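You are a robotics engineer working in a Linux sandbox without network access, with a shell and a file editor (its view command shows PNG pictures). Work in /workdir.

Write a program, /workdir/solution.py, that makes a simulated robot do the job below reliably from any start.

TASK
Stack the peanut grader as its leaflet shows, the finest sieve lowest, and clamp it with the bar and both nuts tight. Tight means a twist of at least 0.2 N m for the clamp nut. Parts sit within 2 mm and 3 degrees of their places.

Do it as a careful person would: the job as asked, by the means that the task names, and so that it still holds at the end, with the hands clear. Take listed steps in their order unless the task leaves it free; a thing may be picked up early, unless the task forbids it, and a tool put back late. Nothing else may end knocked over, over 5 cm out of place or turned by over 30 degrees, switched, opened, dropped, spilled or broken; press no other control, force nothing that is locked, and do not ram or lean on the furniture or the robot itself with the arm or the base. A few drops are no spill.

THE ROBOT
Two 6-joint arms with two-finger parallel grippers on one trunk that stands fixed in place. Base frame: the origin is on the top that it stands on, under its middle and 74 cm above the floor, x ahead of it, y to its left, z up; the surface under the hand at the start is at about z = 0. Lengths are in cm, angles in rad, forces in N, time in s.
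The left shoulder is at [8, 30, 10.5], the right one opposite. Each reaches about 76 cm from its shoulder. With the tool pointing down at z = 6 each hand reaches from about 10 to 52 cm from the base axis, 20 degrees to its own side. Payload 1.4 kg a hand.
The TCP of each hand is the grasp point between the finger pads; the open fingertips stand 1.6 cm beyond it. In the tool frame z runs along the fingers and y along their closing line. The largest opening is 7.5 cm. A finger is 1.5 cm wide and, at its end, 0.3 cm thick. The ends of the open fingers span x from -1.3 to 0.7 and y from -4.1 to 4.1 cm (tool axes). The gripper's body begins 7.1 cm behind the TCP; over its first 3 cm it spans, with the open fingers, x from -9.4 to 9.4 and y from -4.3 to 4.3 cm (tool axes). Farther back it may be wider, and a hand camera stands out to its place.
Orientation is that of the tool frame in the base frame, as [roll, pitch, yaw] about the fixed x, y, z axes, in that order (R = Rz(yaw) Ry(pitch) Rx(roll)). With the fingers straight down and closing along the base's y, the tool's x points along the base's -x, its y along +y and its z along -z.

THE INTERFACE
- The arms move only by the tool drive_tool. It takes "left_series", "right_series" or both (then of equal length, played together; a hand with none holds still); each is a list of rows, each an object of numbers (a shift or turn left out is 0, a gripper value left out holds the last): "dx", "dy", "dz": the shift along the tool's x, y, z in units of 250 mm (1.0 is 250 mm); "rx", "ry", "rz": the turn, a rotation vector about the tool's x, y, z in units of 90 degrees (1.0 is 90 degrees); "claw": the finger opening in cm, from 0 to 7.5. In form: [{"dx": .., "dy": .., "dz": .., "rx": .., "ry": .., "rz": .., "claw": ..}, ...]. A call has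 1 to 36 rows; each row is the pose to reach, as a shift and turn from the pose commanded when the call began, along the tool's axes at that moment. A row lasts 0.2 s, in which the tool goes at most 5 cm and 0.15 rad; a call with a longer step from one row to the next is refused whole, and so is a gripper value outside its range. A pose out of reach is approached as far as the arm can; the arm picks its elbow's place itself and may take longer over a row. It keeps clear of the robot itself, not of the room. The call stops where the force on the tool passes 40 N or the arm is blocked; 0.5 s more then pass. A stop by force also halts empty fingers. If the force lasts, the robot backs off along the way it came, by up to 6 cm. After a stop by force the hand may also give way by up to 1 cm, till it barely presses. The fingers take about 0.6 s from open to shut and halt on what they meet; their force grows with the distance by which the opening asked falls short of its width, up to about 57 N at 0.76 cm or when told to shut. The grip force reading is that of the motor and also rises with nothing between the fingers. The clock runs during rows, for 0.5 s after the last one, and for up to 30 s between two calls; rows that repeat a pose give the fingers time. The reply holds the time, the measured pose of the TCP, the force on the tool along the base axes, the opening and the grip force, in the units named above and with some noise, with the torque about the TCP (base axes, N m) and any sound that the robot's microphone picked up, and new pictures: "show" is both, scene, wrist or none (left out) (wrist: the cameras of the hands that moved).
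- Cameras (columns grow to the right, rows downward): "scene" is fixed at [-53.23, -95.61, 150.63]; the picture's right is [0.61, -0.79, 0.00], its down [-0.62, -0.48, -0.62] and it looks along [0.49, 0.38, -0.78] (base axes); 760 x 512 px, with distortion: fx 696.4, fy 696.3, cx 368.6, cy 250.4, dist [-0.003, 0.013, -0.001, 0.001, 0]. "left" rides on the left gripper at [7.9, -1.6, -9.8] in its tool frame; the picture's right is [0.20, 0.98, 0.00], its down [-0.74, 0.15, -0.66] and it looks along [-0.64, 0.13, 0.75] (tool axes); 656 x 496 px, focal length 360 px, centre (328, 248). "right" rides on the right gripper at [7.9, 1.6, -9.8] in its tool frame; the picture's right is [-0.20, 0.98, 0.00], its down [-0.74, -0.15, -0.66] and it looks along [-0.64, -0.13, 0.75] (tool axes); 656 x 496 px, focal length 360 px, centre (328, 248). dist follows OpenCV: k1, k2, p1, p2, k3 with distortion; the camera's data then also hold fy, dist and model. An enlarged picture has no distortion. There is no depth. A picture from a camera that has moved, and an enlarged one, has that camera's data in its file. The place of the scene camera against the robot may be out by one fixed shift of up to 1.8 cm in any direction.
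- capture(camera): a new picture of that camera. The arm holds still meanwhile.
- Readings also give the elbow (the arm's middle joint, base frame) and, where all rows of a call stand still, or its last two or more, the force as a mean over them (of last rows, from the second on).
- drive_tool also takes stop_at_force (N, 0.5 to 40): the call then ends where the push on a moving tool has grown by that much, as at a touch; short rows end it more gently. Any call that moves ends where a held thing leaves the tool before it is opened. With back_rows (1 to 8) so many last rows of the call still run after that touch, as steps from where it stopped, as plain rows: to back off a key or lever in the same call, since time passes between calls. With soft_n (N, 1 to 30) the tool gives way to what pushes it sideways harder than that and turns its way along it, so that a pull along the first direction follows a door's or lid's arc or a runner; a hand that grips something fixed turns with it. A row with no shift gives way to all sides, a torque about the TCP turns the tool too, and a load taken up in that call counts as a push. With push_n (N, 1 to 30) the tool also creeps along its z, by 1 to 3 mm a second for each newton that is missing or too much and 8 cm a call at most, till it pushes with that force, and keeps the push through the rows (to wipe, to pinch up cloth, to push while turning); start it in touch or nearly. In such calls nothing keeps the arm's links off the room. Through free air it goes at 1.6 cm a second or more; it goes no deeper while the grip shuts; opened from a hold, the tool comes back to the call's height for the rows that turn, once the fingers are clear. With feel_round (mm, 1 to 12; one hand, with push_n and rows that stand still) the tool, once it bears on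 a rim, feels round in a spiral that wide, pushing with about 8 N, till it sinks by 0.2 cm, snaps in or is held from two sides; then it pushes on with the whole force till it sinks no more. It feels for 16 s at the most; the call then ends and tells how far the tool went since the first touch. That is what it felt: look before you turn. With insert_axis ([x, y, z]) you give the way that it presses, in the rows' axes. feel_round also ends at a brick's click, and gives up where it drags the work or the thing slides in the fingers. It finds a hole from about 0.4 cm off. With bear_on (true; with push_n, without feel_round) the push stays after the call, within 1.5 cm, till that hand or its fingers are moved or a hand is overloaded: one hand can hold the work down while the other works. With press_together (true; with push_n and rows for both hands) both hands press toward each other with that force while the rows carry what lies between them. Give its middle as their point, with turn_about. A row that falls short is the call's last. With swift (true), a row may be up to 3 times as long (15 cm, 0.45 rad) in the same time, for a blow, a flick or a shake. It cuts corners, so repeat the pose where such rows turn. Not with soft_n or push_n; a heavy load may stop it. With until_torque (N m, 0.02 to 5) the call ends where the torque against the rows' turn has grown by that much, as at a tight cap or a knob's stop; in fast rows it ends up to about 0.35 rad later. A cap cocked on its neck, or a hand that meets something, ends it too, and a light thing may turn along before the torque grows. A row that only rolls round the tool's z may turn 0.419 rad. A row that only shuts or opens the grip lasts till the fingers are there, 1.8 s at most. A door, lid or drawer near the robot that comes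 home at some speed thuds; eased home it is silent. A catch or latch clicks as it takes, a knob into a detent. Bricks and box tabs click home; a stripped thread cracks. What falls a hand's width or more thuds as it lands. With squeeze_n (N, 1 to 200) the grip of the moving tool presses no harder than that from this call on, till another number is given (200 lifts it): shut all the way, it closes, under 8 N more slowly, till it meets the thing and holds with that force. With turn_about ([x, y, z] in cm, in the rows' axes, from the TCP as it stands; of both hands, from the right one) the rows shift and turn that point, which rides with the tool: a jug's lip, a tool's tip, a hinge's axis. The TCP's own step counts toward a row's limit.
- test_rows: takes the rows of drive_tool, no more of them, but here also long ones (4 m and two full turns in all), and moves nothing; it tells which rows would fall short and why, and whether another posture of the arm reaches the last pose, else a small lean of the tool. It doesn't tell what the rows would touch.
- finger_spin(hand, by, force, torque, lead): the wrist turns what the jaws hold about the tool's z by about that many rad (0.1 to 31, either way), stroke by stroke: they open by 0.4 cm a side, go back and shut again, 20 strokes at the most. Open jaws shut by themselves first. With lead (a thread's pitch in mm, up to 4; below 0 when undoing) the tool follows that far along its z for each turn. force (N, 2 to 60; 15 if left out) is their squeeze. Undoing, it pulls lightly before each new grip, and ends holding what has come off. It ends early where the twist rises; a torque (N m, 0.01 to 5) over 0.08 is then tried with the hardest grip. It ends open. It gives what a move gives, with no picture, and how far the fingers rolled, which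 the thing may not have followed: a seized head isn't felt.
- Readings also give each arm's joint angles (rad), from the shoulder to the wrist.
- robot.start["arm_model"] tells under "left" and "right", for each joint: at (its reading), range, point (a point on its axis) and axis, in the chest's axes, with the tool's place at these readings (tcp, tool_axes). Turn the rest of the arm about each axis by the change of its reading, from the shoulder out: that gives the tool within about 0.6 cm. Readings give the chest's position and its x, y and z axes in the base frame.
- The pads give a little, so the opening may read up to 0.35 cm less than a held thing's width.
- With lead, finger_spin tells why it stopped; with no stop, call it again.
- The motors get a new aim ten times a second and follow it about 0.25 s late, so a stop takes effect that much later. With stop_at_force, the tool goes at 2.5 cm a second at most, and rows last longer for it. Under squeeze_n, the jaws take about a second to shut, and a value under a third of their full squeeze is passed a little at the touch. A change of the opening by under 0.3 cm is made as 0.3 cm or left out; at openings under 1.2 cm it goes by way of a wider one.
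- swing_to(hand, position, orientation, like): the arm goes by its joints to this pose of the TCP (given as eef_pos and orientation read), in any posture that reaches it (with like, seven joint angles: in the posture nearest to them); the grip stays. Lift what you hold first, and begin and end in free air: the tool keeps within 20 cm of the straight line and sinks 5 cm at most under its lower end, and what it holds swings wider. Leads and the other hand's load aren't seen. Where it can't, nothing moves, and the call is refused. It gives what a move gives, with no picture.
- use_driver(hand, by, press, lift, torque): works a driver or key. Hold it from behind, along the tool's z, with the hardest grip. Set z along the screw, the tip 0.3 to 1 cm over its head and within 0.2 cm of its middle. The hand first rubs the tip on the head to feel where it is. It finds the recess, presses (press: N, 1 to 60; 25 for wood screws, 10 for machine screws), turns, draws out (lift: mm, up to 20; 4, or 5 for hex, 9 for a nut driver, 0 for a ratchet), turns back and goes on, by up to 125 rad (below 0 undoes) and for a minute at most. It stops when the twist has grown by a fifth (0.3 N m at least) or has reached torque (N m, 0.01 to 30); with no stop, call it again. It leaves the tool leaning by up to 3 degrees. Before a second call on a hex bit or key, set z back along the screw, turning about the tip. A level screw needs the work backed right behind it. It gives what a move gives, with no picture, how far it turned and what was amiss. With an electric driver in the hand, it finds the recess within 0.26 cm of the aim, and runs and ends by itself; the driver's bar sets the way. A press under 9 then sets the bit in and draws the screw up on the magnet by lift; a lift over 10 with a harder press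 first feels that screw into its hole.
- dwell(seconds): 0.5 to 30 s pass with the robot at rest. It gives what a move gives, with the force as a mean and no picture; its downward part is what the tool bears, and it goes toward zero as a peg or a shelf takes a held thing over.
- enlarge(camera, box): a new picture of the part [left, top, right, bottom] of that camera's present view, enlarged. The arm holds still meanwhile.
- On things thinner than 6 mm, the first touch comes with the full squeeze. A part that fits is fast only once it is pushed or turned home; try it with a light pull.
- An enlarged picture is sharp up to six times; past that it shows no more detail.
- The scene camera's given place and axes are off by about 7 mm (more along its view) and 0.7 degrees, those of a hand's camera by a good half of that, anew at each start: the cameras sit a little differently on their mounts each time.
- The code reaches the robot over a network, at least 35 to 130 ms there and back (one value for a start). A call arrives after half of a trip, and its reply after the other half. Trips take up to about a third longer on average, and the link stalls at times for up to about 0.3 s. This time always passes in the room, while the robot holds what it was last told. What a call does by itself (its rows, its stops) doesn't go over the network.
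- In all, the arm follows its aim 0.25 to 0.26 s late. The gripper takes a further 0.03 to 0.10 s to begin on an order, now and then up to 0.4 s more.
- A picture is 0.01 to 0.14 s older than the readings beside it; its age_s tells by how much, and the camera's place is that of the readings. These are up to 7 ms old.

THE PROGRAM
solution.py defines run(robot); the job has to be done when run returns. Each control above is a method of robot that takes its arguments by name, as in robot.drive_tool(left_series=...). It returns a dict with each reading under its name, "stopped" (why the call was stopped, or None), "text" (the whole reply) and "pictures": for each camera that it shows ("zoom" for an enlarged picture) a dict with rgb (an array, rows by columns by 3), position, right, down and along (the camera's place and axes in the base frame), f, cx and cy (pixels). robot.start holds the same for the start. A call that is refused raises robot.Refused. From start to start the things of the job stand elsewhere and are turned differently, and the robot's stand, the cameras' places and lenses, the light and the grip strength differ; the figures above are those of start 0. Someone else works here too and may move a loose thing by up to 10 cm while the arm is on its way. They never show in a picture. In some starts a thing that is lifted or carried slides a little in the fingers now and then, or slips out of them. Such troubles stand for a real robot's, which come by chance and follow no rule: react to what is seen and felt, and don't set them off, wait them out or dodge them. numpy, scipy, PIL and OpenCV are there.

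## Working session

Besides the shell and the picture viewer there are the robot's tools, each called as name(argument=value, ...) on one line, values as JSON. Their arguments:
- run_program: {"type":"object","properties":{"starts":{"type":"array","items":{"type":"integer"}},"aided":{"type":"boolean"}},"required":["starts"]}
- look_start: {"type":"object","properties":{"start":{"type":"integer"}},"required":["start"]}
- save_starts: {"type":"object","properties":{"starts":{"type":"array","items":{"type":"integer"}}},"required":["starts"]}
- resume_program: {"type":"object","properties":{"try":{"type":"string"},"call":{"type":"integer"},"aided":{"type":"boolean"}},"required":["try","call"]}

Start 0 reads:
t: 0.0
left_eef_pos: [39.87, 29.26, 11.66]
left_orientation: [-3.122, -0.002, -3.134]
left_wrist_force: [0.4, -0.2, 0.2]
left_wrist_torque: [-0.02, 0.0, -0.02]
left_opening: 7.51
left_grasp_force: 0.0
left_joint angles: [0.01, 0.435, 0.0, 1.328, 1.381, 1.552, 0.017]
left_elbow: [19.1, 29.89, 34.51]
right_eef_pos: [39.92, -29.38, 12.34]
right_orientation: [3.121, -0.005, 3.129]
right_wrist_force: [-0.1, 0.2, 0.3]
right_wrist_torque: [0.01, 0.03, -0.01]
right_opening: 7.51
right_grasp_force: 0.0
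right_joint angles: [0.005, 0.442, 0.0, 1.29, 1.414, 1.55, 0.017]
right_elbow: [19.31, -29.9, 34.39]
chest position: [0.0, -0.02, 10.51]
chest axes: [[1.0, 0.0, 0.0], [0.0, 1.0, 0.0], [0.0, 0.0, 1.0]]
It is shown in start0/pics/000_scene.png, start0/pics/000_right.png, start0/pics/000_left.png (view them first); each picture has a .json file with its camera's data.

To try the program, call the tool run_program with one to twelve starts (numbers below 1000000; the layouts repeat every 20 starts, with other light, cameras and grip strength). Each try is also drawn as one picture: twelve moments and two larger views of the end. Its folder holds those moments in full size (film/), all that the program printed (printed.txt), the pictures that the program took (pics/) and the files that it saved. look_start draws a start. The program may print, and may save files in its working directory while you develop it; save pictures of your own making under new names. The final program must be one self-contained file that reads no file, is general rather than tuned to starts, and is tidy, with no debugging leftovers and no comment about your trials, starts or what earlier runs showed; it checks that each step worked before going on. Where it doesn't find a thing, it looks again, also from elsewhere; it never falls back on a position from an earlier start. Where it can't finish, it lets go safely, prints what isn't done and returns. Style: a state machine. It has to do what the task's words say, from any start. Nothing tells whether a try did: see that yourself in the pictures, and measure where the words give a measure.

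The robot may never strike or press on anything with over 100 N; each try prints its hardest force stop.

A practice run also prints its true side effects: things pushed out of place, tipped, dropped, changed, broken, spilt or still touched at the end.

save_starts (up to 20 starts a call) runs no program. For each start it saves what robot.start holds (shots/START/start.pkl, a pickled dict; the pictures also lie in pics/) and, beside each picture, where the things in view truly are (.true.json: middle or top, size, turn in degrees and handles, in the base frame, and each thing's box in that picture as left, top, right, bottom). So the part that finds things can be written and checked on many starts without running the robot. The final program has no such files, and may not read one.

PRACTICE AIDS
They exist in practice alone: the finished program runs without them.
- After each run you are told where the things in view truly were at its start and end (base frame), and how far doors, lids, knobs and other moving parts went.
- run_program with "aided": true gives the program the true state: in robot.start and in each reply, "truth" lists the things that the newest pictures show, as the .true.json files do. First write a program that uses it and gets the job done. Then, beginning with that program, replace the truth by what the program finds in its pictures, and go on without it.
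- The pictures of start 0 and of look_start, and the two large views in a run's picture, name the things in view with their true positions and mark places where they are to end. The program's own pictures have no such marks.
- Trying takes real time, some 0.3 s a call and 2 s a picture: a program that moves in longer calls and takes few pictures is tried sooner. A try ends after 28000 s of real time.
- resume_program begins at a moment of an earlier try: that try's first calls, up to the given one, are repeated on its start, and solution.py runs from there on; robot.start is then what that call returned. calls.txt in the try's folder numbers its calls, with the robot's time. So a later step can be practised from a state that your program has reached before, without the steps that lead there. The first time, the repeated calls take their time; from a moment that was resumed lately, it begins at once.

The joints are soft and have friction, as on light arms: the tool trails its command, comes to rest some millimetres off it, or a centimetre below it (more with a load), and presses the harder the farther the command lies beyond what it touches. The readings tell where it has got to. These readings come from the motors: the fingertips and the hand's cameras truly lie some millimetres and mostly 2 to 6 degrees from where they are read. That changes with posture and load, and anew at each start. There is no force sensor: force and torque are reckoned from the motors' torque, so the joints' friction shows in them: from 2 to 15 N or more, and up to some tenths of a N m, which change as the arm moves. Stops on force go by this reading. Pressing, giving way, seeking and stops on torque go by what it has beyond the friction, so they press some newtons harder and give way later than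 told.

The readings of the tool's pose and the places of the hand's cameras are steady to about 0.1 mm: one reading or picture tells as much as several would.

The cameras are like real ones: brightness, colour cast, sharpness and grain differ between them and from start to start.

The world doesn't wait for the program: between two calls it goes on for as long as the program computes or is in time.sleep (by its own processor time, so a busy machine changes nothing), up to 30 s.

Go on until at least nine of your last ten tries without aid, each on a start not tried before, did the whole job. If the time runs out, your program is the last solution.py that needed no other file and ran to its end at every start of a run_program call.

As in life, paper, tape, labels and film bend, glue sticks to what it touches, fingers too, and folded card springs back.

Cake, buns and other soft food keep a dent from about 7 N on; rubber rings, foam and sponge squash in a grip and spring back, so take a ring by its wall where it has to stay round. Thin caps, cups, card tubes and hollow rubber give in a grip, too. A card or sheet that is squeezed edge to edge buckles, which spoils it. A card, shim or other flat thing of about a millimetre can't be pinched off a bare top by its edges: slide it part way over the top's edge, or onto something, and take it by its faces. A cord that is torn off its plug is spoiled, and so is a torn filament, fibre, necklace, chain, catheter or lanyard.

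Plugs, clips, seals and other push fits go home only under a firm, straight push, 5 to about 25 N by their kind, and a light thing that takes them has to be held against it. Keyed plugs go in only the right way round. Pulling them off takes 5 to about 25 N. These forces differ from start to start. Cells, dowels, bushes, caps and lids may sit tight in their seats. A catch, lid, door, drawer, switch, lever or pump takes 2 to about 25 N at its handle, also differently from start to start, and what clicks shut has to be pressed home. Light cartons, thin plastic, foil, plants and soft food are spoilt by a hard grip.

```bash
cd /workdir; ls -laR . | head -50; cat start0/pics/*.json; nproc; free -g; python3 -V
```

```text
.:
total 16
drwxr-xr-x  4 agent agent 4096 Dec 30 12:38 .
drwxr-xr-x 22 root  root  4096 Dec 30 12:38 ..
drwxr-xr-x  2 agent agent 4096 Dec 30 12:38 pics
drwxr-xr-x  3 agent agent 4096 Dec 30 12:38 start0

./pics:
total 8
drwxr-xr-x 2 agent agent 4096 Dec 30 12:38 .
drwxr-xr-x 4 agent agent 4096 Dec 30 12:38 ..

./start0:
total 12
drwxr-xr-x 3 agent agent 4096 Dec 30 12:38 .
drwxr-xr-x 4 agent agent 4096 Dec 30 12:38 ..
drwxr-xr-x 2 agent agent 4096 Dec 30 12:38 pics

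./start0/pics:
total 1404
drwxr-xr-x 2 agent agent   4096 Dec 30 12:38 .
drwxr-xr-x 3 agent agent   4096 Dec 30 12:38 ..
-rw-r--r-- 1 agent agent    194 Jan  1  1970 000_left.json
-rw-r--r-- 1 agent agent 422815 Jan  1  1970 000_left.png
-rw-r--r-- 1 agent agent    195 Jan  1  1970 000_right.json
-rw-r--r-- 1 agent agent 478376 Jan  1  1970 000_right.png
-rw-r--r-- 1 agent agent    272 Jan  1  1970 000_scene.json
-rw-r--r-- 1 agent agent 509136 Jan  1  1970 000_scene.png
{"position": [32.05, 27.73, 21.53], "right": [-0.2102, 0.9775, -0.019], "down": [0.7382, 0.1715, 0.6524], "along": [0.641, 0.1231, -0.7576], "f": 360.1, "cx": 328.0, "cy": 248.0, "age_s": 0.026}{"position": [32.17, -27.81, 22.12], "right": [0.2141, 0.9766, 0.0182], "down": [0.7399, -0.1743, 0.6496], "along": [0.6376, -0.1257, -0.76], "f": 360.1, "cx": 328.0, "cy": 248.0, "age_s": 0.038}{"position": [-53.23, -95.61, 150.63], "right": [0.6104, -0.7921, 0.0], "down": [-0.6203, -0.478, -0.6219], "along": [0.4926, 0.3796, -0.7831], "f": 696.4, "cx": 368.6, "cy": 250.4, "fy": 696.3, "dist": [-0.003, 0.013, -0.001, 0.001, 0], "model": "radial", "age_s": 0.018}2
               total        used        free      shared  buff/cache   available
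Mem:               3           0           3           0           0           3
Swap:              0           0           0
Python 3.13.15
```

View /workdir/start0/pics/000_scene.png

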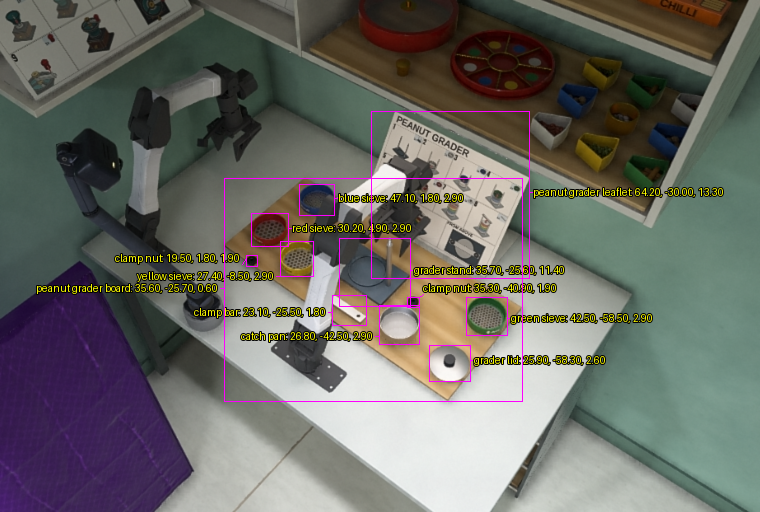

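View /workdir/start0/pics/000_right.png

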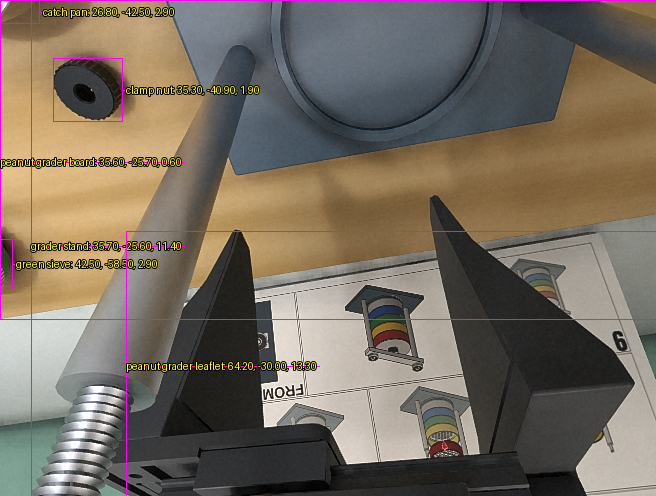

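View /workdir/start0/pics/000_left.png

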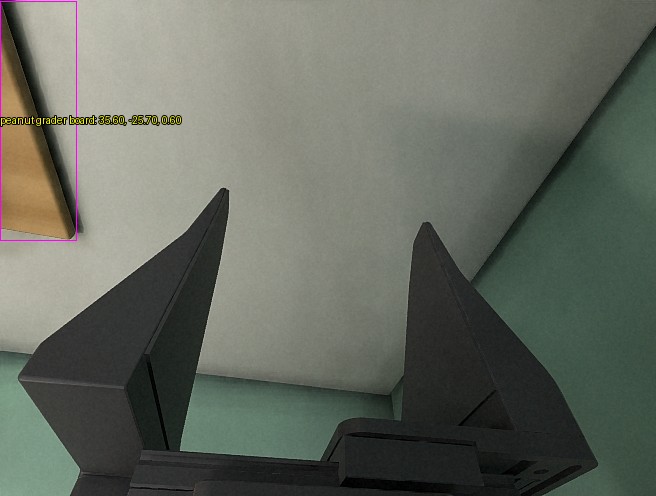

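save_starts(starts=[0,1,2,3,4,5,6,7,8,9,10,11,12,13,14,15,16,17,18,19])

```text
shots/0: start.pkl, pics/000_scene.true.json, pics/000_right.true.json, pics/000_left.true.json
shots/1: start.pkl, pics/000_scene.true.json, pics/000_right.true.json, pics/000_left.true.json
shots/2: start.pkl, pics/000_scene.true.json, pics/000_right.true.json, pics/000_left.true.json
shots/3: start.pkl, pics/000_scene.true.json, pics/000_right.true.json, pics/000_left.true.json
shots/4: start.pkl, pics/000_scene.true.json, pics/000_right.true.json, pics/000_left.true.json
shots/5: start.pkl, pics/000_scene.true.json, pics/000_right.true.json, pics/000_left.true.json
shots/6: start.pkl, pics/000_scene.true.json, pics/000_right.true.json, pics/000_left.true.json
shots/7: start.pkl, pics/000_scene.true.json, pics/000_right.true.json, pics/000_left.true.json
shots/8: start.pkl, pics/000_scene.true.json, pics/000_right.true.json, pics/000_left.true.json
shots/9: start.pkl, pics/000_scene.true.json, pics/000_right.true.json, pics/000_left.true.json
shots/10: start.pkl, pics/000_scene.true.json, pics/000_right.true.json, pics/000_left.true.json
shots/11: start.pkl, pics/000_scene.true.json, pics/000_right.true.json, pics/000_left.true.json
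shots/12: start.pkl, pics/000_scene.true.json, pics/000_right.true.json, pics/000_left.true.json
shots/13: start.pkl, pics/000_scene.true.json, pics/000_right.true.json, pics/000_left.true.json
shots/14: start.pkl, pics/000_scene.true.json, pics/000_right.true.json, pics/000_left.true.json
shots/15: start.pkl, pics/000_scene.true.json, pics/000_right.true.json, pics/000_left.true.json
shots/16: start.pkl, pics/000_scene.true.json, pics/000_right.true.json, pics/000_left.true.json
shots/17: start.pkl, pics/000_scene.true.json, pics/000_right.true.json, pics/000_left.true.json
shots/18: start.pkl, pics/000_scene.true.json, pics/000_right.true.json, pics/000_left.true.json
shots/19: start.pkl, pics/000_scene.true.json, pics/000_right.true.json, pics/000_left.true.json
```

```bash
cd /workdir; ls -R shots | head -40
```

```text
shots:
0
1
10
11
12
13
14
15
16
17
18
19
2
3
4
5
6
7
8
9

shots/0:
pics
start.pkl

shots/0/pics:
000_left.json
000_left.png
000_left.true.json
000_right.json
000_right.png
000_right.true.json
000_scene.json
000_scene.png
000_scene.true.json

shots/1:
pics
start.pkl
```

```bash
cd /workdir; cat shots/0/pics/000_scene.true.json; echo; python3 -c "
import pickle,numpy as np
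s=pickle.load(open('shots/0/start.pkl','rb'))
def sh(d,p=''):
    for k,v in d.items():
        if isinstance(v,dict): print(p,k,':'); sh(v,p+'  ')
        elif isinstance(v,np.ndarray) and v.size>20: print(p,k,v.shape,v.dtype)
        else: print(p,k,repr(v))
sh(s)
"
```

```text
{"time_s": 0.0, "things": [{"name": "grader stand", "centre": [35.7, -25.6, 11.4], "size": [19.0, 12.5, 20.3], "yaw": -92.0, "tilt": 0, "foot_top_z": [1.2, 21.5], "box": [339, 238, 410, 306]}, {"name": "catch pan", "centre": [26.8, -42.5, 2.9], "size": [10.0, 10.0, 3.4], "yaw": -91.0, "tilt": 0, "foot_top_z": [1.2, 4.6], "box": [379, 305, 419, 344]}, {"name": "blue sieve", "centre": [47.1, 1.8, 2.9], "size": [10.0, 10.0, 3.4], "yaw": -96.0, "tilt": 0, "foot_top_z": [1.2, 4.6], "box": [299, 184, 334, 215]}, {"name": "green sieve", "centre": [42.5, -58.5, 2.9], "size": [10.0, 10.0, 3.4], "yaw": 142.0, "tilt": 0, "foot_top_z": [1.2, 4.6], "box": [466, 297, 507, 335]}, {"name": "yellow sieve", "centre": [27.4, -8.5, 2.9], "size": [10.0, 10.0, 3.4], "yaw": -91.0, "tilt": 0, "foot_top_z": [1.2, 4.6], "box": [280, 241, 313, 276]}, {"name": "red sieve", "centre": [30.2, 4.9, 2.9], "size": [10.0, 10.0, 3.4], "yaw": -91.0, "tilt": 0, "foot_top_z": [1.2, 4.6], "box": [251, 213, 288, 246]}, {"name": "grader lid", "centre": [25.9, -58.3, 2.6], "size": [10.0, 10.0, 2.8], "yaw": 142.0, "tilt": 0, "foot_top_z": [1.2, 4.0], "box": [429, 345, 470, 381]}, {"name": "clamp bar", "centre": [23.1, -25.5, 1.8], "size": [17.2, 2.4, 1.2], "yaw": -91.0, "tilt": 0, "foot_top_z": [1.2, 2.4], "box": [332, 295, 366, 325]}, {"name": "clamp nut", "centre": [19.5, 1.8, 1.9], "size": [2.8, 2.8, 1.4], "yaw": 116.0, "tilt": 0, "foot_top_z": [1.2, 2.6], "box": [246, 255, 257, 266]}, {"name": "clamp nut", "centre": [35.3, -40.9, 1.9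], "size": [2.8, 2.8, 1.4], "yaw": -165.0, "tilt": 0, "foot_top_z": [1.2, 2.6], "box": [407, 297, 419, 307]}, {"name": "peanut grader board", "centre": [35.6, -25.7, 0.6], "size": [76.0, 34.0, 1.2], "yaw": -91.0, "tilt": 0, "foot_top_z": [0.0, 1.2], "box": [224, 178, 522, 401]}, {"name": "peanut grader leaflet", "centre": [64.2, -30.0, 13.3], "size": [42.0, 19.3, 26.5], "yaw": -90.0, "tilt": 0, "foot_top_z": [0.0, 26.5], "box": [371, 111, 529, 278]}]}
 stopped None
 text 't: 0.0\nleft_eef_pos: [39.87, 29.26, 11.66]\nleft_orientation: [-3.122, -0.002, -3.134]\nleft_wrist_force: [0.4, -0.2, 0.2]\nleft_wrist_torque: [-0.02, 0.0, -0.02]\nleft_opening: 7.51\nleft_grasp_force: 0.0\nleft_joint angles: [0.01, 0.435, 0.0, 1.328, 1.381, 1.552, 0.017]\nleft_elbow: [19.1, 29.89, 34.51]\nright_eef_pos: [39.92, -29.38, 12.34]\nright_orientation: [3.121, -0.005, 3.129]\nright_wrist_force: [-0.1, 0.2, 0.3]\nright_wrist_torque: [0.01, 0.03, -0.01]\nright_opening: 7.51\nright_grasp_force: 0.0\nright_joint angles: [0.005, 0.442, 0.0, 1.29, 1.414, 1.55, 0.017]\nright_elbow: [19.31, -29.9, 34.39]\nchest position: [0.0, -0.02, 10.51]\nchest axes: [[1.0, 0.0, 0.0], [0.0, 1.0, 0.0], [0.0, 0.0, 1.0]]'
 t 0.0
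 left_eef_pos [39.87, 29.26, 11.66]
 left_orientation [-3.122, -0.002, -3.134]
 left_wrist_force [0.4, -0.2, 0.2]
 left_wrist_torque [-0.02, 0.0, -0.02]
 left_opening 7.51
 left_grasp_force 0.0
 left_joint angles [0.01, 0.435, 0.0, 1.328, 1.381, 1.552, 0.017]
 left_elbow [19.1, 29.89, 34.51]
 right_eef_pos [39.92, -29.38, 12.34]
 right_orientation [3.121, -0.005, 3.129]
 right_wrist_force [-0.1, 0.2, 0.3]
 right_wrist_torque [0.01, 0.03, -0.01]
 right_opening 7.51
 right_grasp_force 0.0
 right_joint angles [0.005, 0.442, 0.0, 1.29, 1.414, 1.55, 0.017]
 right_elbow [19.31, -29.9, 34.39]
 chest position [0.0, -0.02, 10.51]
 chest axes [[1.0, 0.0, 0.0], [0.0, 1.0, 0.0], [0.0, 0.0, 1.0]]
 pictures :
   scene :
     position array([-53.23, -95.61, 150.63])
     right array([ 0.6104, -0.7921,  0.    ])
     down array([-0.6203, -0.478 , -0.6219])
     along array([ 0.4926,  0.3796, -0.7831])
     f 696.4
     cx 368.6
     cy 250.4
     fy 696.3
     dist array([-0.003,  0.013, -0.001,  0.001,  0.   ])
     model 'radial'
     age_s 0.018
     rgb (512, 760, 3) uint8
   right :
     position array([ 32.17, -27.81,  22.12])
     right array([0.2141, 0.9766, 0.0182])
     down array([ 0.7399, -0.1743,  0.6496])
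     along array([ 0.6376, -0.1257, -0.76  ])
     f 360.1
     cx 328.0
     cy 248.0
     age_s 0.038
     rgb (496, 656, 3) uint8
   left :
     position array([32.05, 27.73, 21.53])
     right array([-0.2102,  0.9775, -0.019 ])
     down array([0.7382, 0.1715, 0.6524])
     along array([ 0.641 ,  0.1231, -0.7576])
     f 360.1
     cx 328.0
     cy 248.0
     age_s 0.026
     rgb (496, 656, 3) uint8
 arm_model :
   left :
     at [0.0103, 0.43406, 0.0, 1.32854, 1.38021, 1.5516, 0.0178]
     range [[-2.58309, 3.01942], [-1.53589, 2.05949], [0.0, 0.0], [0.03491, 3.05433], [-1.53589, 1.53589], [0.03491, 3.10669], [-2.05949, 2.05949]]
     point [[6.0, 30.0, -4.09], [8.0, 29.98, 0.0], [8.0, 29.98, 0.0], [19.1, 29.86, 23.96], [44.3, 29.6, 25.17], [48.24, 29.56, 17.77], [44.28, 29.53, 14.24]]
     axis [[0.0, 0.0, -1.0], [0.0104, 0.9999, 0.0], [0.0, 0.0, 0.0], [0.0104, 0.9999, 0.0], [0.0104, 0.9999, 0.0], [0.9999, -0.0104, -0.0013], [0.0015, 0.0192, 0.9998]]
     slides [False, False, False, False, False, False, False]
     tcp [39.86, 29.25, 1.15]
     tool_axes [[-1.0, -0.0075, 0.0017], [-0.0075, 0.9998, -0.0192], [-0.0015, -0.0192, -0.9998]]
   right :
     at [0.00611, 0.44227, 0.0, 1.29032, 1.41424, 1.5502, 0.01763]
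     range [[-2.58309, 3.01942], [-1.53589, 2.05949], [0.0, 0.0], [0.03491, 3.05433], [-1.53589, 1.53589], [0.03491, 3.10669], [-2.05949, 2.05949]]
     point [[6.0, -30.0, -4.09], [8.0, -29.99, 0.0], [8.0, -29.99, 0.0], [19.3, -29.92, 23.86], [44.44, -29.76, 25.84], [48.36, -29.74, 18.42], [44.39, -29.69, 14.91]]
     axis [[0.0, 0.0, 1.0], [-0.0061, 1.0, 0.0], [0.0, 0.0, 0.0], [-0.0061, 1.0, 0.0], [-0.0061, 1.0, 0.0], [-1.0, -0.0061, 0.0051], [-0.0052, 0.0205, -0.9998]]
     slides [False, False, False, False, False, False, False]
     tcp [39.92, -29.37, 1.84]
     tool_axes [[-0.9999, 0.0115, 0.0055], [0.0116, 0.9997, 0.0205], [-0.0052, 0.0205, -0.9998]]
```

```bash
cd /workdir; mkdir -p view; python3 -c "
from PIL import Image
for g in range(5):
    M=Image.new('RGB',(1520,1024))
    for i in range(4):
        M.paste(Image.open(f'shots/{g*4+i}/pics/000_scene.png'),((i%2)*760,(i//2)*512))
    M.save(f'view/sc{g}.png')
"
```

```text
(no output)
```

View /workdir/view/sc0.png

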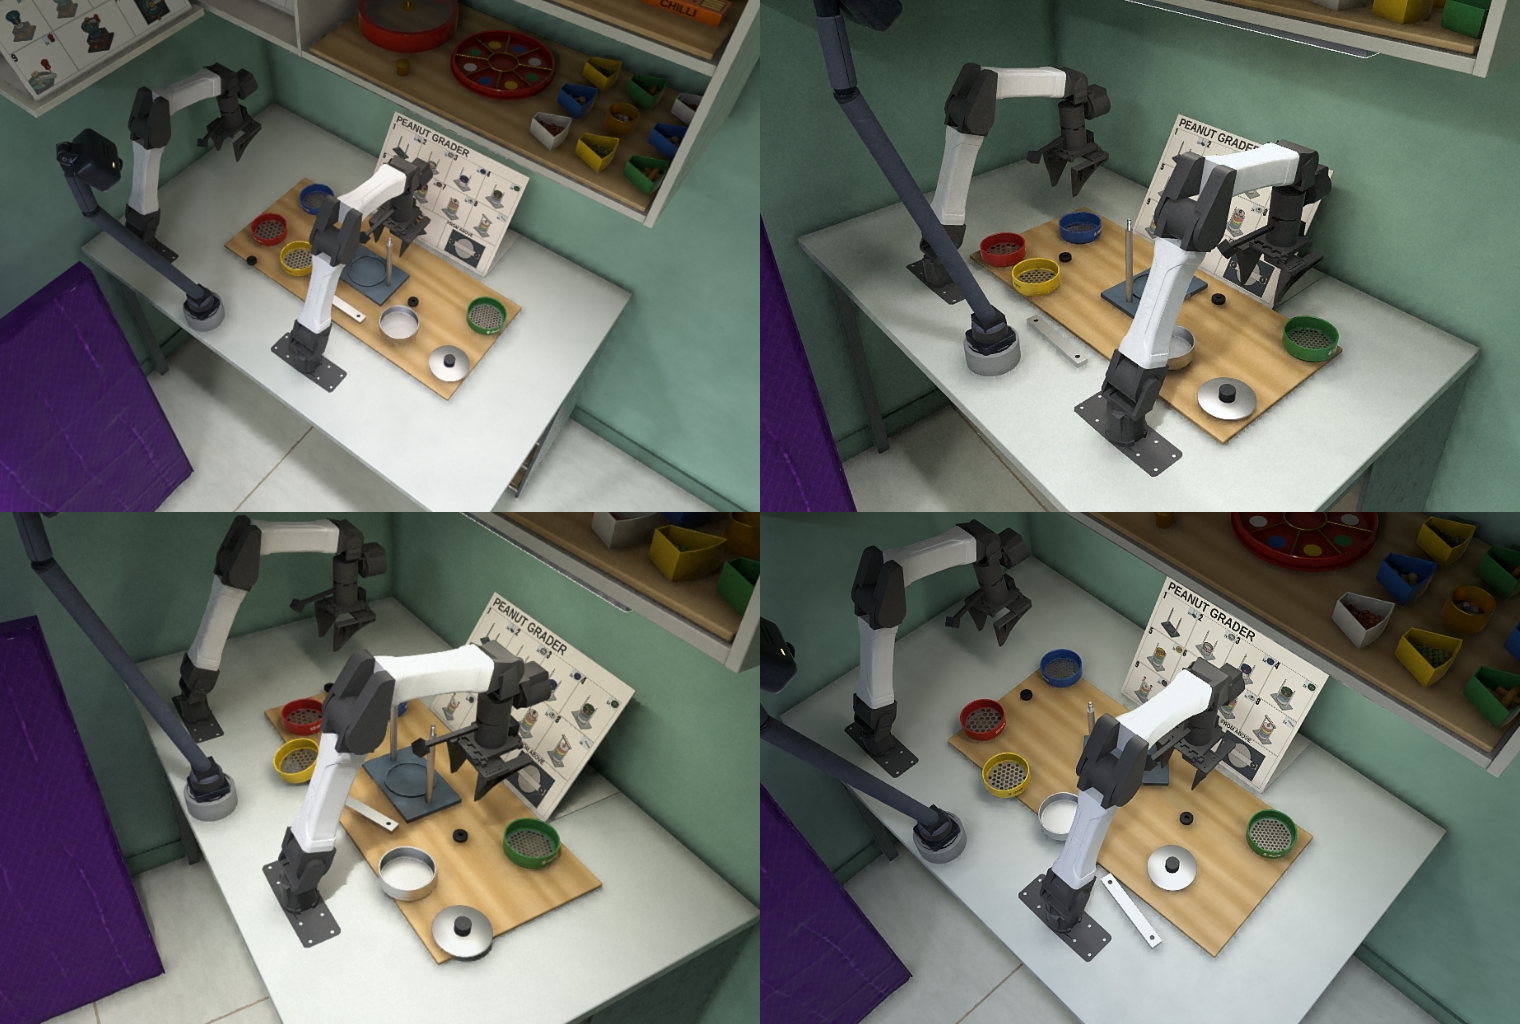

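View /workdir/view/sc1.png

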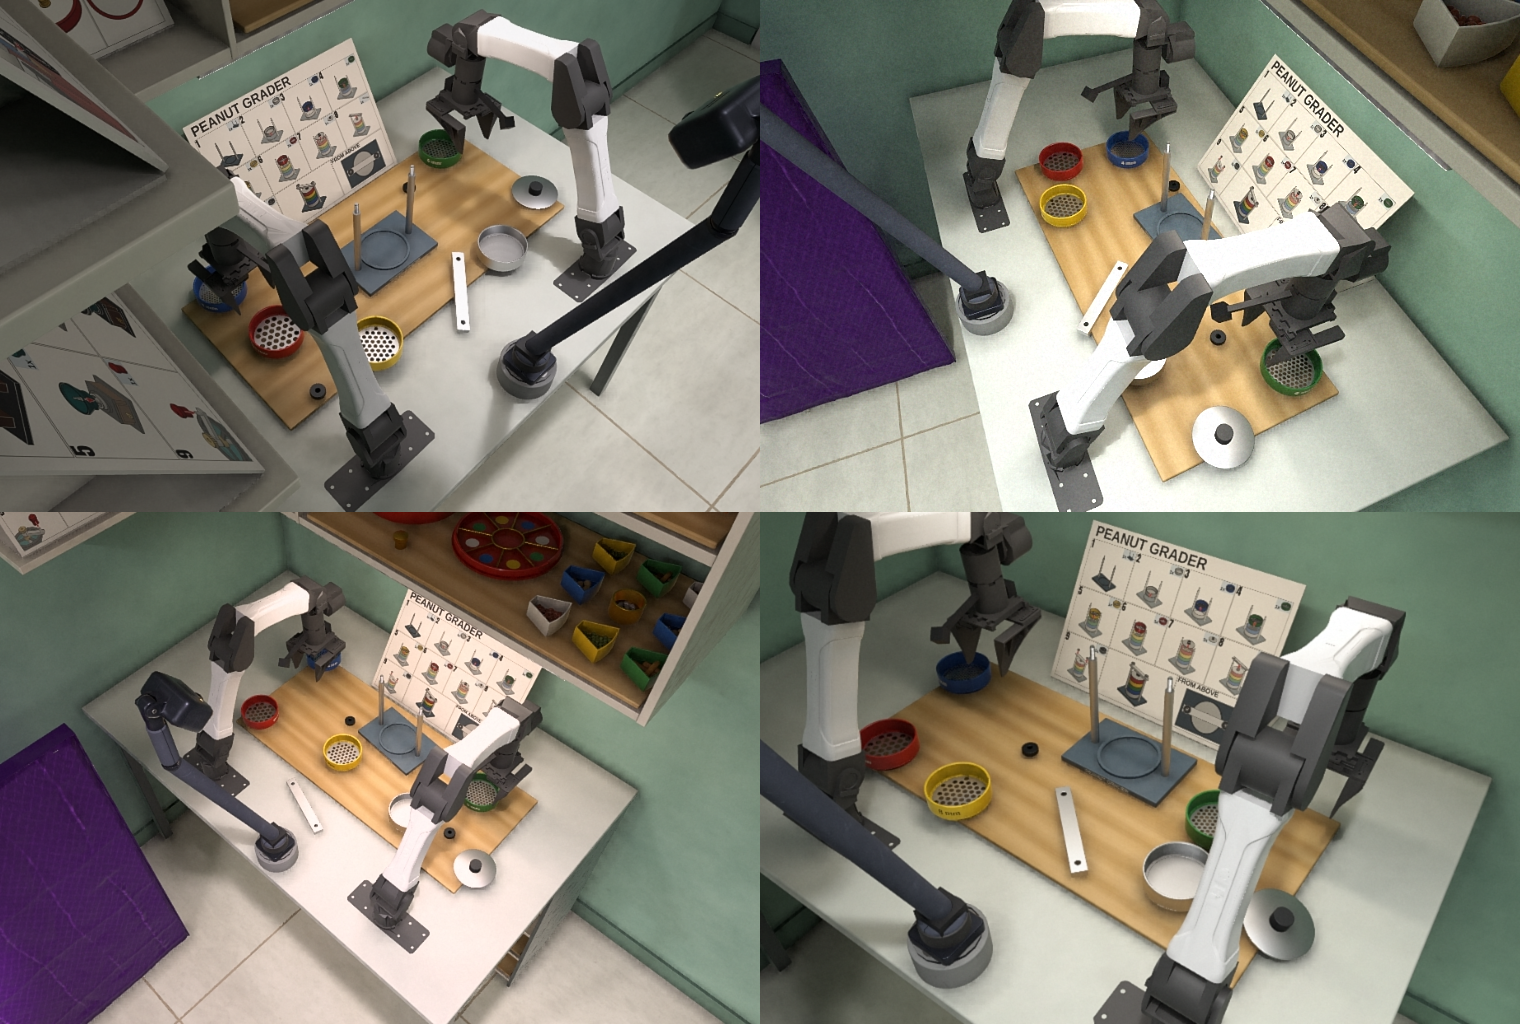

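```bash
cd /workdir; python3 -c "
import json,pickle,numpy as np
for i in range(20):
    T=json.load(open(f'shots/{i}/pics/000_scene.true.json'))['things']
    s=pickle.load(open(f'shots/{i}/start.pkl','rb'))
    print(i,'cam',s['pictures']['scene']['position'],s['pictures']['scene']['f'],s['left_eef_pos'],s['right_eef_pos'],s['chest position'])
    print('   ','; '.join(f\"{t['name'].replace('peanut ','').replace('grader ','')} {t['centre'][0]},{t['centre'][1]}\"+(f\" y{t['yaw']:.0f}\" if t['name'][-3:] in('and','bar','ard','let') else '') for t in T))
S={}
for i in range(20):
    for t in json.load(open(f'shots/{i}/pics/000_scene.true.json'))['things']:
        S.setdefault(t['name'],set()).add(tuple(t['size'])+tuple(t['foot_top_z']))
for k in S: print(k,S[k])
"
```

```text
0 cam [-53.23 -95.61 150.63] 696.4 [39.87, 29.26, 11.66] [39.92, -29.38, 12.34] [0.0, -0.02, 10.51]
    stand 35.7,-25.6 y-92; catch pan 26.8,-42.5; blue sieve 47.1,1.8; green sieve 42.5,-58.5; yellow sieve 27.4,-8.5; red sieve 30.2,4.9; lid 25.9,-58.3; clamp bar 23.1,-25.5 y-91; clamp nut 19.5,1.8; clamp nut 35.3,-40.9; board 35.6,-25.7 y-91; leaflet 64.2,-30.0 y-90
1 cam [-47.2  -89.75  84.61] 696.4 [40.0, 29.26, 11.54] [40.0, -29.26, 12.24] [0.0, 0.0, 10.5]
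    stand 35.4,-6.5 y179; catch pan 23.5,-22.0; blue sieve 39.3,22.7; green sieve 44.6,-38.3; yellow sieve 19.4,12.9; red sieve 20.4,26.8; lid 22.3,-37.4; clamp bar 11.4,-4.2 y-93; clamp nut 29.5,16.0; clamp nut 42.6,-17.7; board 32.0,-5.0 y-90; leaflet 59.2,-5.0 y-90
2 cam [ -17.9  -102.44   95.73] 696.4 [40.06, 29.26, 11.28] [39.82, -29.48, 12.87] [-0.01, -0.01, 10.49]
    stand 37.0,-15.0 y-90; catch pan 24.0,-36.1; blue sieve 45.4,10.3; green sieve 47.4,-40.6; yellow sieve 19.3,0.8; red sieve 26.4,13.9; lid 26.4,-50.0; clamp bar 24.6,-17.0 y113; clamp nut 36.9,22.8; clamp nut 37.7,-32.3; board 37.0,-15.0 y-90; leaflet 64.2,-15.0 y-90
3 cam [-21.89 -73.65 126.74] 696.4 [39.85, 29.25, 11.61] [39.9, -29.24, 12.31] [-0.0, -0.01, 10.5]
    stand 40.1,-14.3 y-48; catch pan 20.4,-15.1; blue sieve 48.6,15.0; green sieve 46.6,-49.0; yellow sieve 19.1,1.1; red sieve 25.5,16.5; lid 27.5,-38.9; clamp bar 15.6,-38.7 y-101; clamp nut 37.7,15.6; clamp nut 38.0,-33.7; board 35.1,-18.0 y-88; leaflet 64.2,-20.0 y-90
4 cam [-27.22  60.63 112.75] 696.4 [39.92, 29.18, 11.55] [40.07, -29.29, 12.21] [0.0, 0.0, 10.49]
    stand 37.0,0.0 y-90; catch pan 20.8,-17.5; blue sieve 51.4,30.0; green sieve 49.5,-29.6; yellow sieve 21.8,16.5; red sieve 36.0,28.2; lid 26.7,-35.6; clamp bar 19.8,-4.2 y-43; clamp nut 21.9,30.2; clamp nut 46.2,-16.4; board 37.0,0.0 y-90; leaflet 64.2,0.0 y-90
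5 cam [  6.02 -58.39  86.7 ] 523.2 [39.86, 29.29, 11.48] [40.02, -29.22, 12.26] [0.02, 0.01, 10.5]
    stand 42.2,2.8 y-81; catch pan 22.9,-20.3; blue sieve 40.7,30.0; green sieve 46.6,-31.8; yellow sieve 21.3,18.4; red sieve 24.9,31.9; lid 30.5,-38.0; clamp bar 21.7,-5.9 y-137; clamp nut 46.3,15.9; clamp nut 37.9,-21.9; board 33.4,-1.7 y-86; leaflet 64.2,0.0 y-90
6 cam [-43.74 -72.31 149.1 ] 696.4 [39.9, 29.29, 11.6] [39.95, -29.18, 12.29] [0.01, 0.02, 10.5]
    stand 44.4,0.1 y-96; catch pan 28.5,-17.0; blue sieve 52.2,35.7; green sieve 45.0,-26.3; yellow sieve 30.9,7.7; red sieve 25.7,33.8; lid 27.9,-37.8; clamp bar 13.7,4.8 y-110; clamp nut 40.4,14.1; clamp nut 31.2,-27.6; board 37.0,0.0 y-90; leaflet 64.7,-1.4 y-90
7 cam [-27.07 -44.64  76.52] 678.4 [39.52, 29.24, 12.04] [40.02, -29.24, 12.25] [0.0, -0.01, 10.51]
    stand 42.0,1.1 y-91; catch pan 25.1,-18.6; blue sieve 43.7,40.1; green sieve 37.4,-18.1; yellow sieve 20.0,18.2; red sieve 21.3,35.8; lid 26.7,-33.1; clamp bar 24.4,-0.3 y46; clamp nut 34.6,16.2; clamp nut 46.8,-17.8; board 33.4,5.3 y-92; leaflet 63.9,7.2 y-91
8 cam [-22.31 -77.42 102.01] 696.4 [39.65, 29.2, 11.95] [39.96, -29.24, 12.25] [0.02, -0.02, 10.51]
    stand 43.8,5.6 y-91; catch pan 16.2,-5.9; blue sieve 39.9,42.4; green sieve 46.5,-24.9; yellow sieve 28.5,26.3; red sieve 20.1,41.5; lid 20.4,-21.4; clamp bar 20.1,5.7 y164; clamp nut 49.0,23.9; board 35.5,7.8 y-89; leaflet 64.2,10.0 y-90
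9 cam [-7.13 -0.07 61.5 ] 333.9 [39.97, 29.26, 10.57] [40.07, -29.27, 12.2] [-0.01, -0.0, 10.49]
    stand 43.3,-3.4 y5; catch pan 28.5,-17.0; blue sieve 45.0,30.5; green sieve 50.2,-30.4; yellow sieve 32.1,21.2; red sieve 30.8,37.4; lid 29.4,-30.4; clamp bar 13.0,-9.5 y-87; clamp nut 54.7,30.8; clamp nut 39.5,-23.7; board 37.0,0.0 y-90; leaflet 64.2,0.0 y-90
10 cam [-22.43 -60.3  124.76] 696.4 [39.96, 29.13, 11.58] [39.9, -29.31, 12.26] [0.01, -0.01, 10.5]
    stand 43.9,0.8 y-84; catch pan 24.1,-17.2; blue sieve 50.0,29.8; green sieve 48.7,-34.6; yellow sieve 19.9,16.8; red sieve 30.9,39.1; lid 26.0,-37.4; clamp bar 26.2,0.8 y-36; clamp nut 35.6,16.3; clamp nut 47.6,-13.1; board 35.0,0.0 y-91; leaflet 64.2,0.0 y-90
11 cam [-17.18 -70.01 115.45] 696.4 [39.98, 29.26, 11.33] [40.05, -29.24, 12.19] [0.01, 0.0, 10.51]
    stand 35.1,-0.6 y-88; catch pan 21.7,-9.4; blue sieve 47.9,31.5; green sieve 47.0,-34.6; yellow sieve 26.1,16.2; red sieve 19.9,33.5; lid 29.5,-28.0; clamp bar 15.5,8.2 y-109; clamp nut 49.2,13.7; clamp nut 37.4,-13.5; board 35.1,-0.6 y-88; leaflet 64.2,0.0 y-90
12 cam [ -65.77 -125.6    85.75] 696.4 [39.88, 29.14, 11.56] [39.83, -29.25, 12.26] [0.0, 0.01, 10.52]
    stand 41.5,6.8 y-177; catch pan 29.3,-19.5; blue sieve 47.6,31.2; green sieve 46.9,-33.5; yellow sieve 23.0,16.7; red sieve 25.2,30.0; lid 28.8,-41.4; clamp bar 15.6,-0.4 y-99; clamp nut 34.3,18.1; clamp nut 44.5,-23.0; board 35.6,-0.8 y-90; leaflet 64.4,-9.6 y-90
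13 cam [  1.01 -47.18  91.57] 524.3 [39.82, 29.31, 11.54] [40.0, -29.39, 12.25] [0.0, -0.0, 10.49]
    stand 37.7,1.9 y-5; catch pan 20.3,-15.6; blue sieve 41.9,16.8; green sieve 42.8,-33.4; yellow sieve 25.5,18.4; red sieve 42.5,35.6; lid 27.2,-38.0; clamp bar 24.0,1.0 y-89; clamp nut 54.3,31.1; clamp nut 35.2,-17.3; board 36.5,1.2 y-89; leaflet 64.7,2.7 y-90
14 cam [-14.17 -65.48 118.88] 696.4 [39.85, 29.24, 11.56] [39.91, -29.37, 12.23] [0.01, -0.0, 10.51]
    stand 38.2,-1.5 y88; catch pan 24.7,-19.9; blue sieve 51.0,37.9; green sieve 50.3,-29.2; yellow sieve 24.3,20.5; red sieve 32.7,39.0; lid 31.2,-35.9; clamp bar 11.8,-0.4 y-62; clamp nut 49.9,15.5; clamp nut 49.1,-5.7; board 37.0,0.0 y-90; leaflet 64.2,0.0 y-90
15 cam [-32.99 -65.29 113.22] 696.4 [39.72, 29.23, 11.57] [40.12, -29.15, 12.3] [-0.0, -0.02, 10.51]
    stand 39.6,-11.8 y-51; catch pan 20.8,-18.5; blue sieve 44.3,35.7; green sieve 50.1,-33.9; yellow sieve 23.8,15.7; red sieve 38.2,12.5; lid 24.0,-31.2; clamp bar 23.2,-0.9 y-90; clamp nut 48.0,13.5; clamp nut 41.0,-29.4; board 35.7,-0.8 y-90; leaflet 64.5,2.0 y-90
16 cam [ -9.05 -50.39  82.33] 597.2 [40.06, 29.21, 11.5] [39.93, -29.31, 12.26] [0.02, -0.0, 10.49]
    stand 36.4,-1.3 y-89; catch pan 21.5,-19.0; blue sieve 51.4,33.5; green sieve 39.5,-24.1; yellow sieve 20.0,15.7; red sieve 25.5,28.5; lid 23.6,-32.2; clamp bar 20.0,-1.1 y141; clamp nut 38.6,12.1; clamp nut 47.4,-11.0; board 36.4,-1.3 y-89; leaflet 64.8,-2.2 y-91
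17 cam [-11.19 -49.89  80.64] 573.8 [40.03, 29.31, 11.53] [40.03, -29.21, 12.24] [0.01, 0.01, 10.49]
    stand 37.7,0.1 y-159; catch pan 26.9,-15.9; blue sieve 48.8,35.4; green sieve 41.5,-31.1; yellow sieve 23.9,22.7; red sieve 35.3,38.0; lid 24.6,-34.6; clamp bar 15.7,-12.2 y85; clamp nut 44.8,13.1; clamp nut 46.8,-15.2; board 34.7,1.5 y-88; leaflet 64.7,0.3 y-89
18 cam [-27.41  40.24  66.56] 679.9 [39.89, 29.17, 11.53] [39.06, -22.13, 12.28] [0.01, -0.02, 10.49]
    stand 36.0,-20.3 y-90; catch pan 20.5,-39.0; blue sieve 50.2,18.3; green sieve 41.5,-46.9; yellow sieve 27.5,-3.2; red sieve 29.8,12.1; lid 23.9,-54.1; clamp bar 19.6,-16.3 y146; clamp nut 19.5,8.9; clamp nut 36.5,-33.5; board 36.0,-20.3 y-90; leaflet 65.0,-19.1 y-90
19 cam [ -3.82  34.25 136.65] 696.4 [39.95, 29.22, 11.59] [39.97, -29.2, 12.28] [-0.0, 0.01, 10.51]
    stand 36.8,-0.4 y-90; catch pan 21.8,-20.7; blue sieve 45.3,33.6; green sieve 49.8,-31.0; yellow sieve 28.3,16.6; red sieve 24.0,31.9; lid 26.6,-36.5; clamp bar 21.1,1.0 y115; clamp nut 42.3,20.0; clamp nut 50.2,-2.9; board 36.8,-0.4 y-90; leaflet 64.4,0.1 y-90
grader stand {(19.0, 12.5, 20.3, 1.2, 21.5)}
catch pan {(10.0, 10.0, 3.4, -0.3, 5.3), (10.0, 10.0, 3.4, 1.2, 4.6)}
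blue sieve {(10.0, 10.0, 3.4, -0.1, 5.7), (10.0, 10.0, 3.4, -0.1, 5.5), (10.0, 10.0, 3.4, -0.4, 5.6), (10.0, 10.0, 3.4, 1.2, 4.6), (10.0, 10.0, 3.4, -0.4, 5.4)}
green sieve {(10.0, 10.0, 3.4, 1.2, 4.6)}
yellow sieve {(10.0, 10.0, 3.4, 1.2, 4.6), (10.0, 10.0, 3.4, -0.1, 5.7)}
red sieve {(10.0, 10.0, 3.4, -0.3, 5.7), (10.0, 10.0, 3.4, -0.4, 5.8), (10.0, 10.0, 3.4, 1.2, 4.6)}
grader lid {(10.0, 10.0, 2.8, 1.2, 4.0), (10.0, 10.0, 2.8, -0.4, 4.7), (10.0, 10.0, 2.8, -0.5, 5.3), (10.0, 10.0, 2.8, -0.6, 5.6)}
clamp bar {(17.2, 2.4, 1.2, 1.2, 2.4), (17.2, 2.4, 1.2, 0.0, 1.2), (17.2, 2.4, 1.2, 0.0, 2.7), (17.2, 2.4, 1.2, 0.0, 3.6)}
clamp nut {(2.8, 2.8, 1.4, 1.2, 2.6), (2.8, 2.8, 1.4, -0.5, 3.1), (2.8, 2.8, 1.4, -0.1, 2.9)}
peanut grader board {(76.0, 34.0, 1.2, 0.0, 1.2)}
peanut grader leaflet {(42.0, 19.3, 26.5, 0.0, 26.5)}
```

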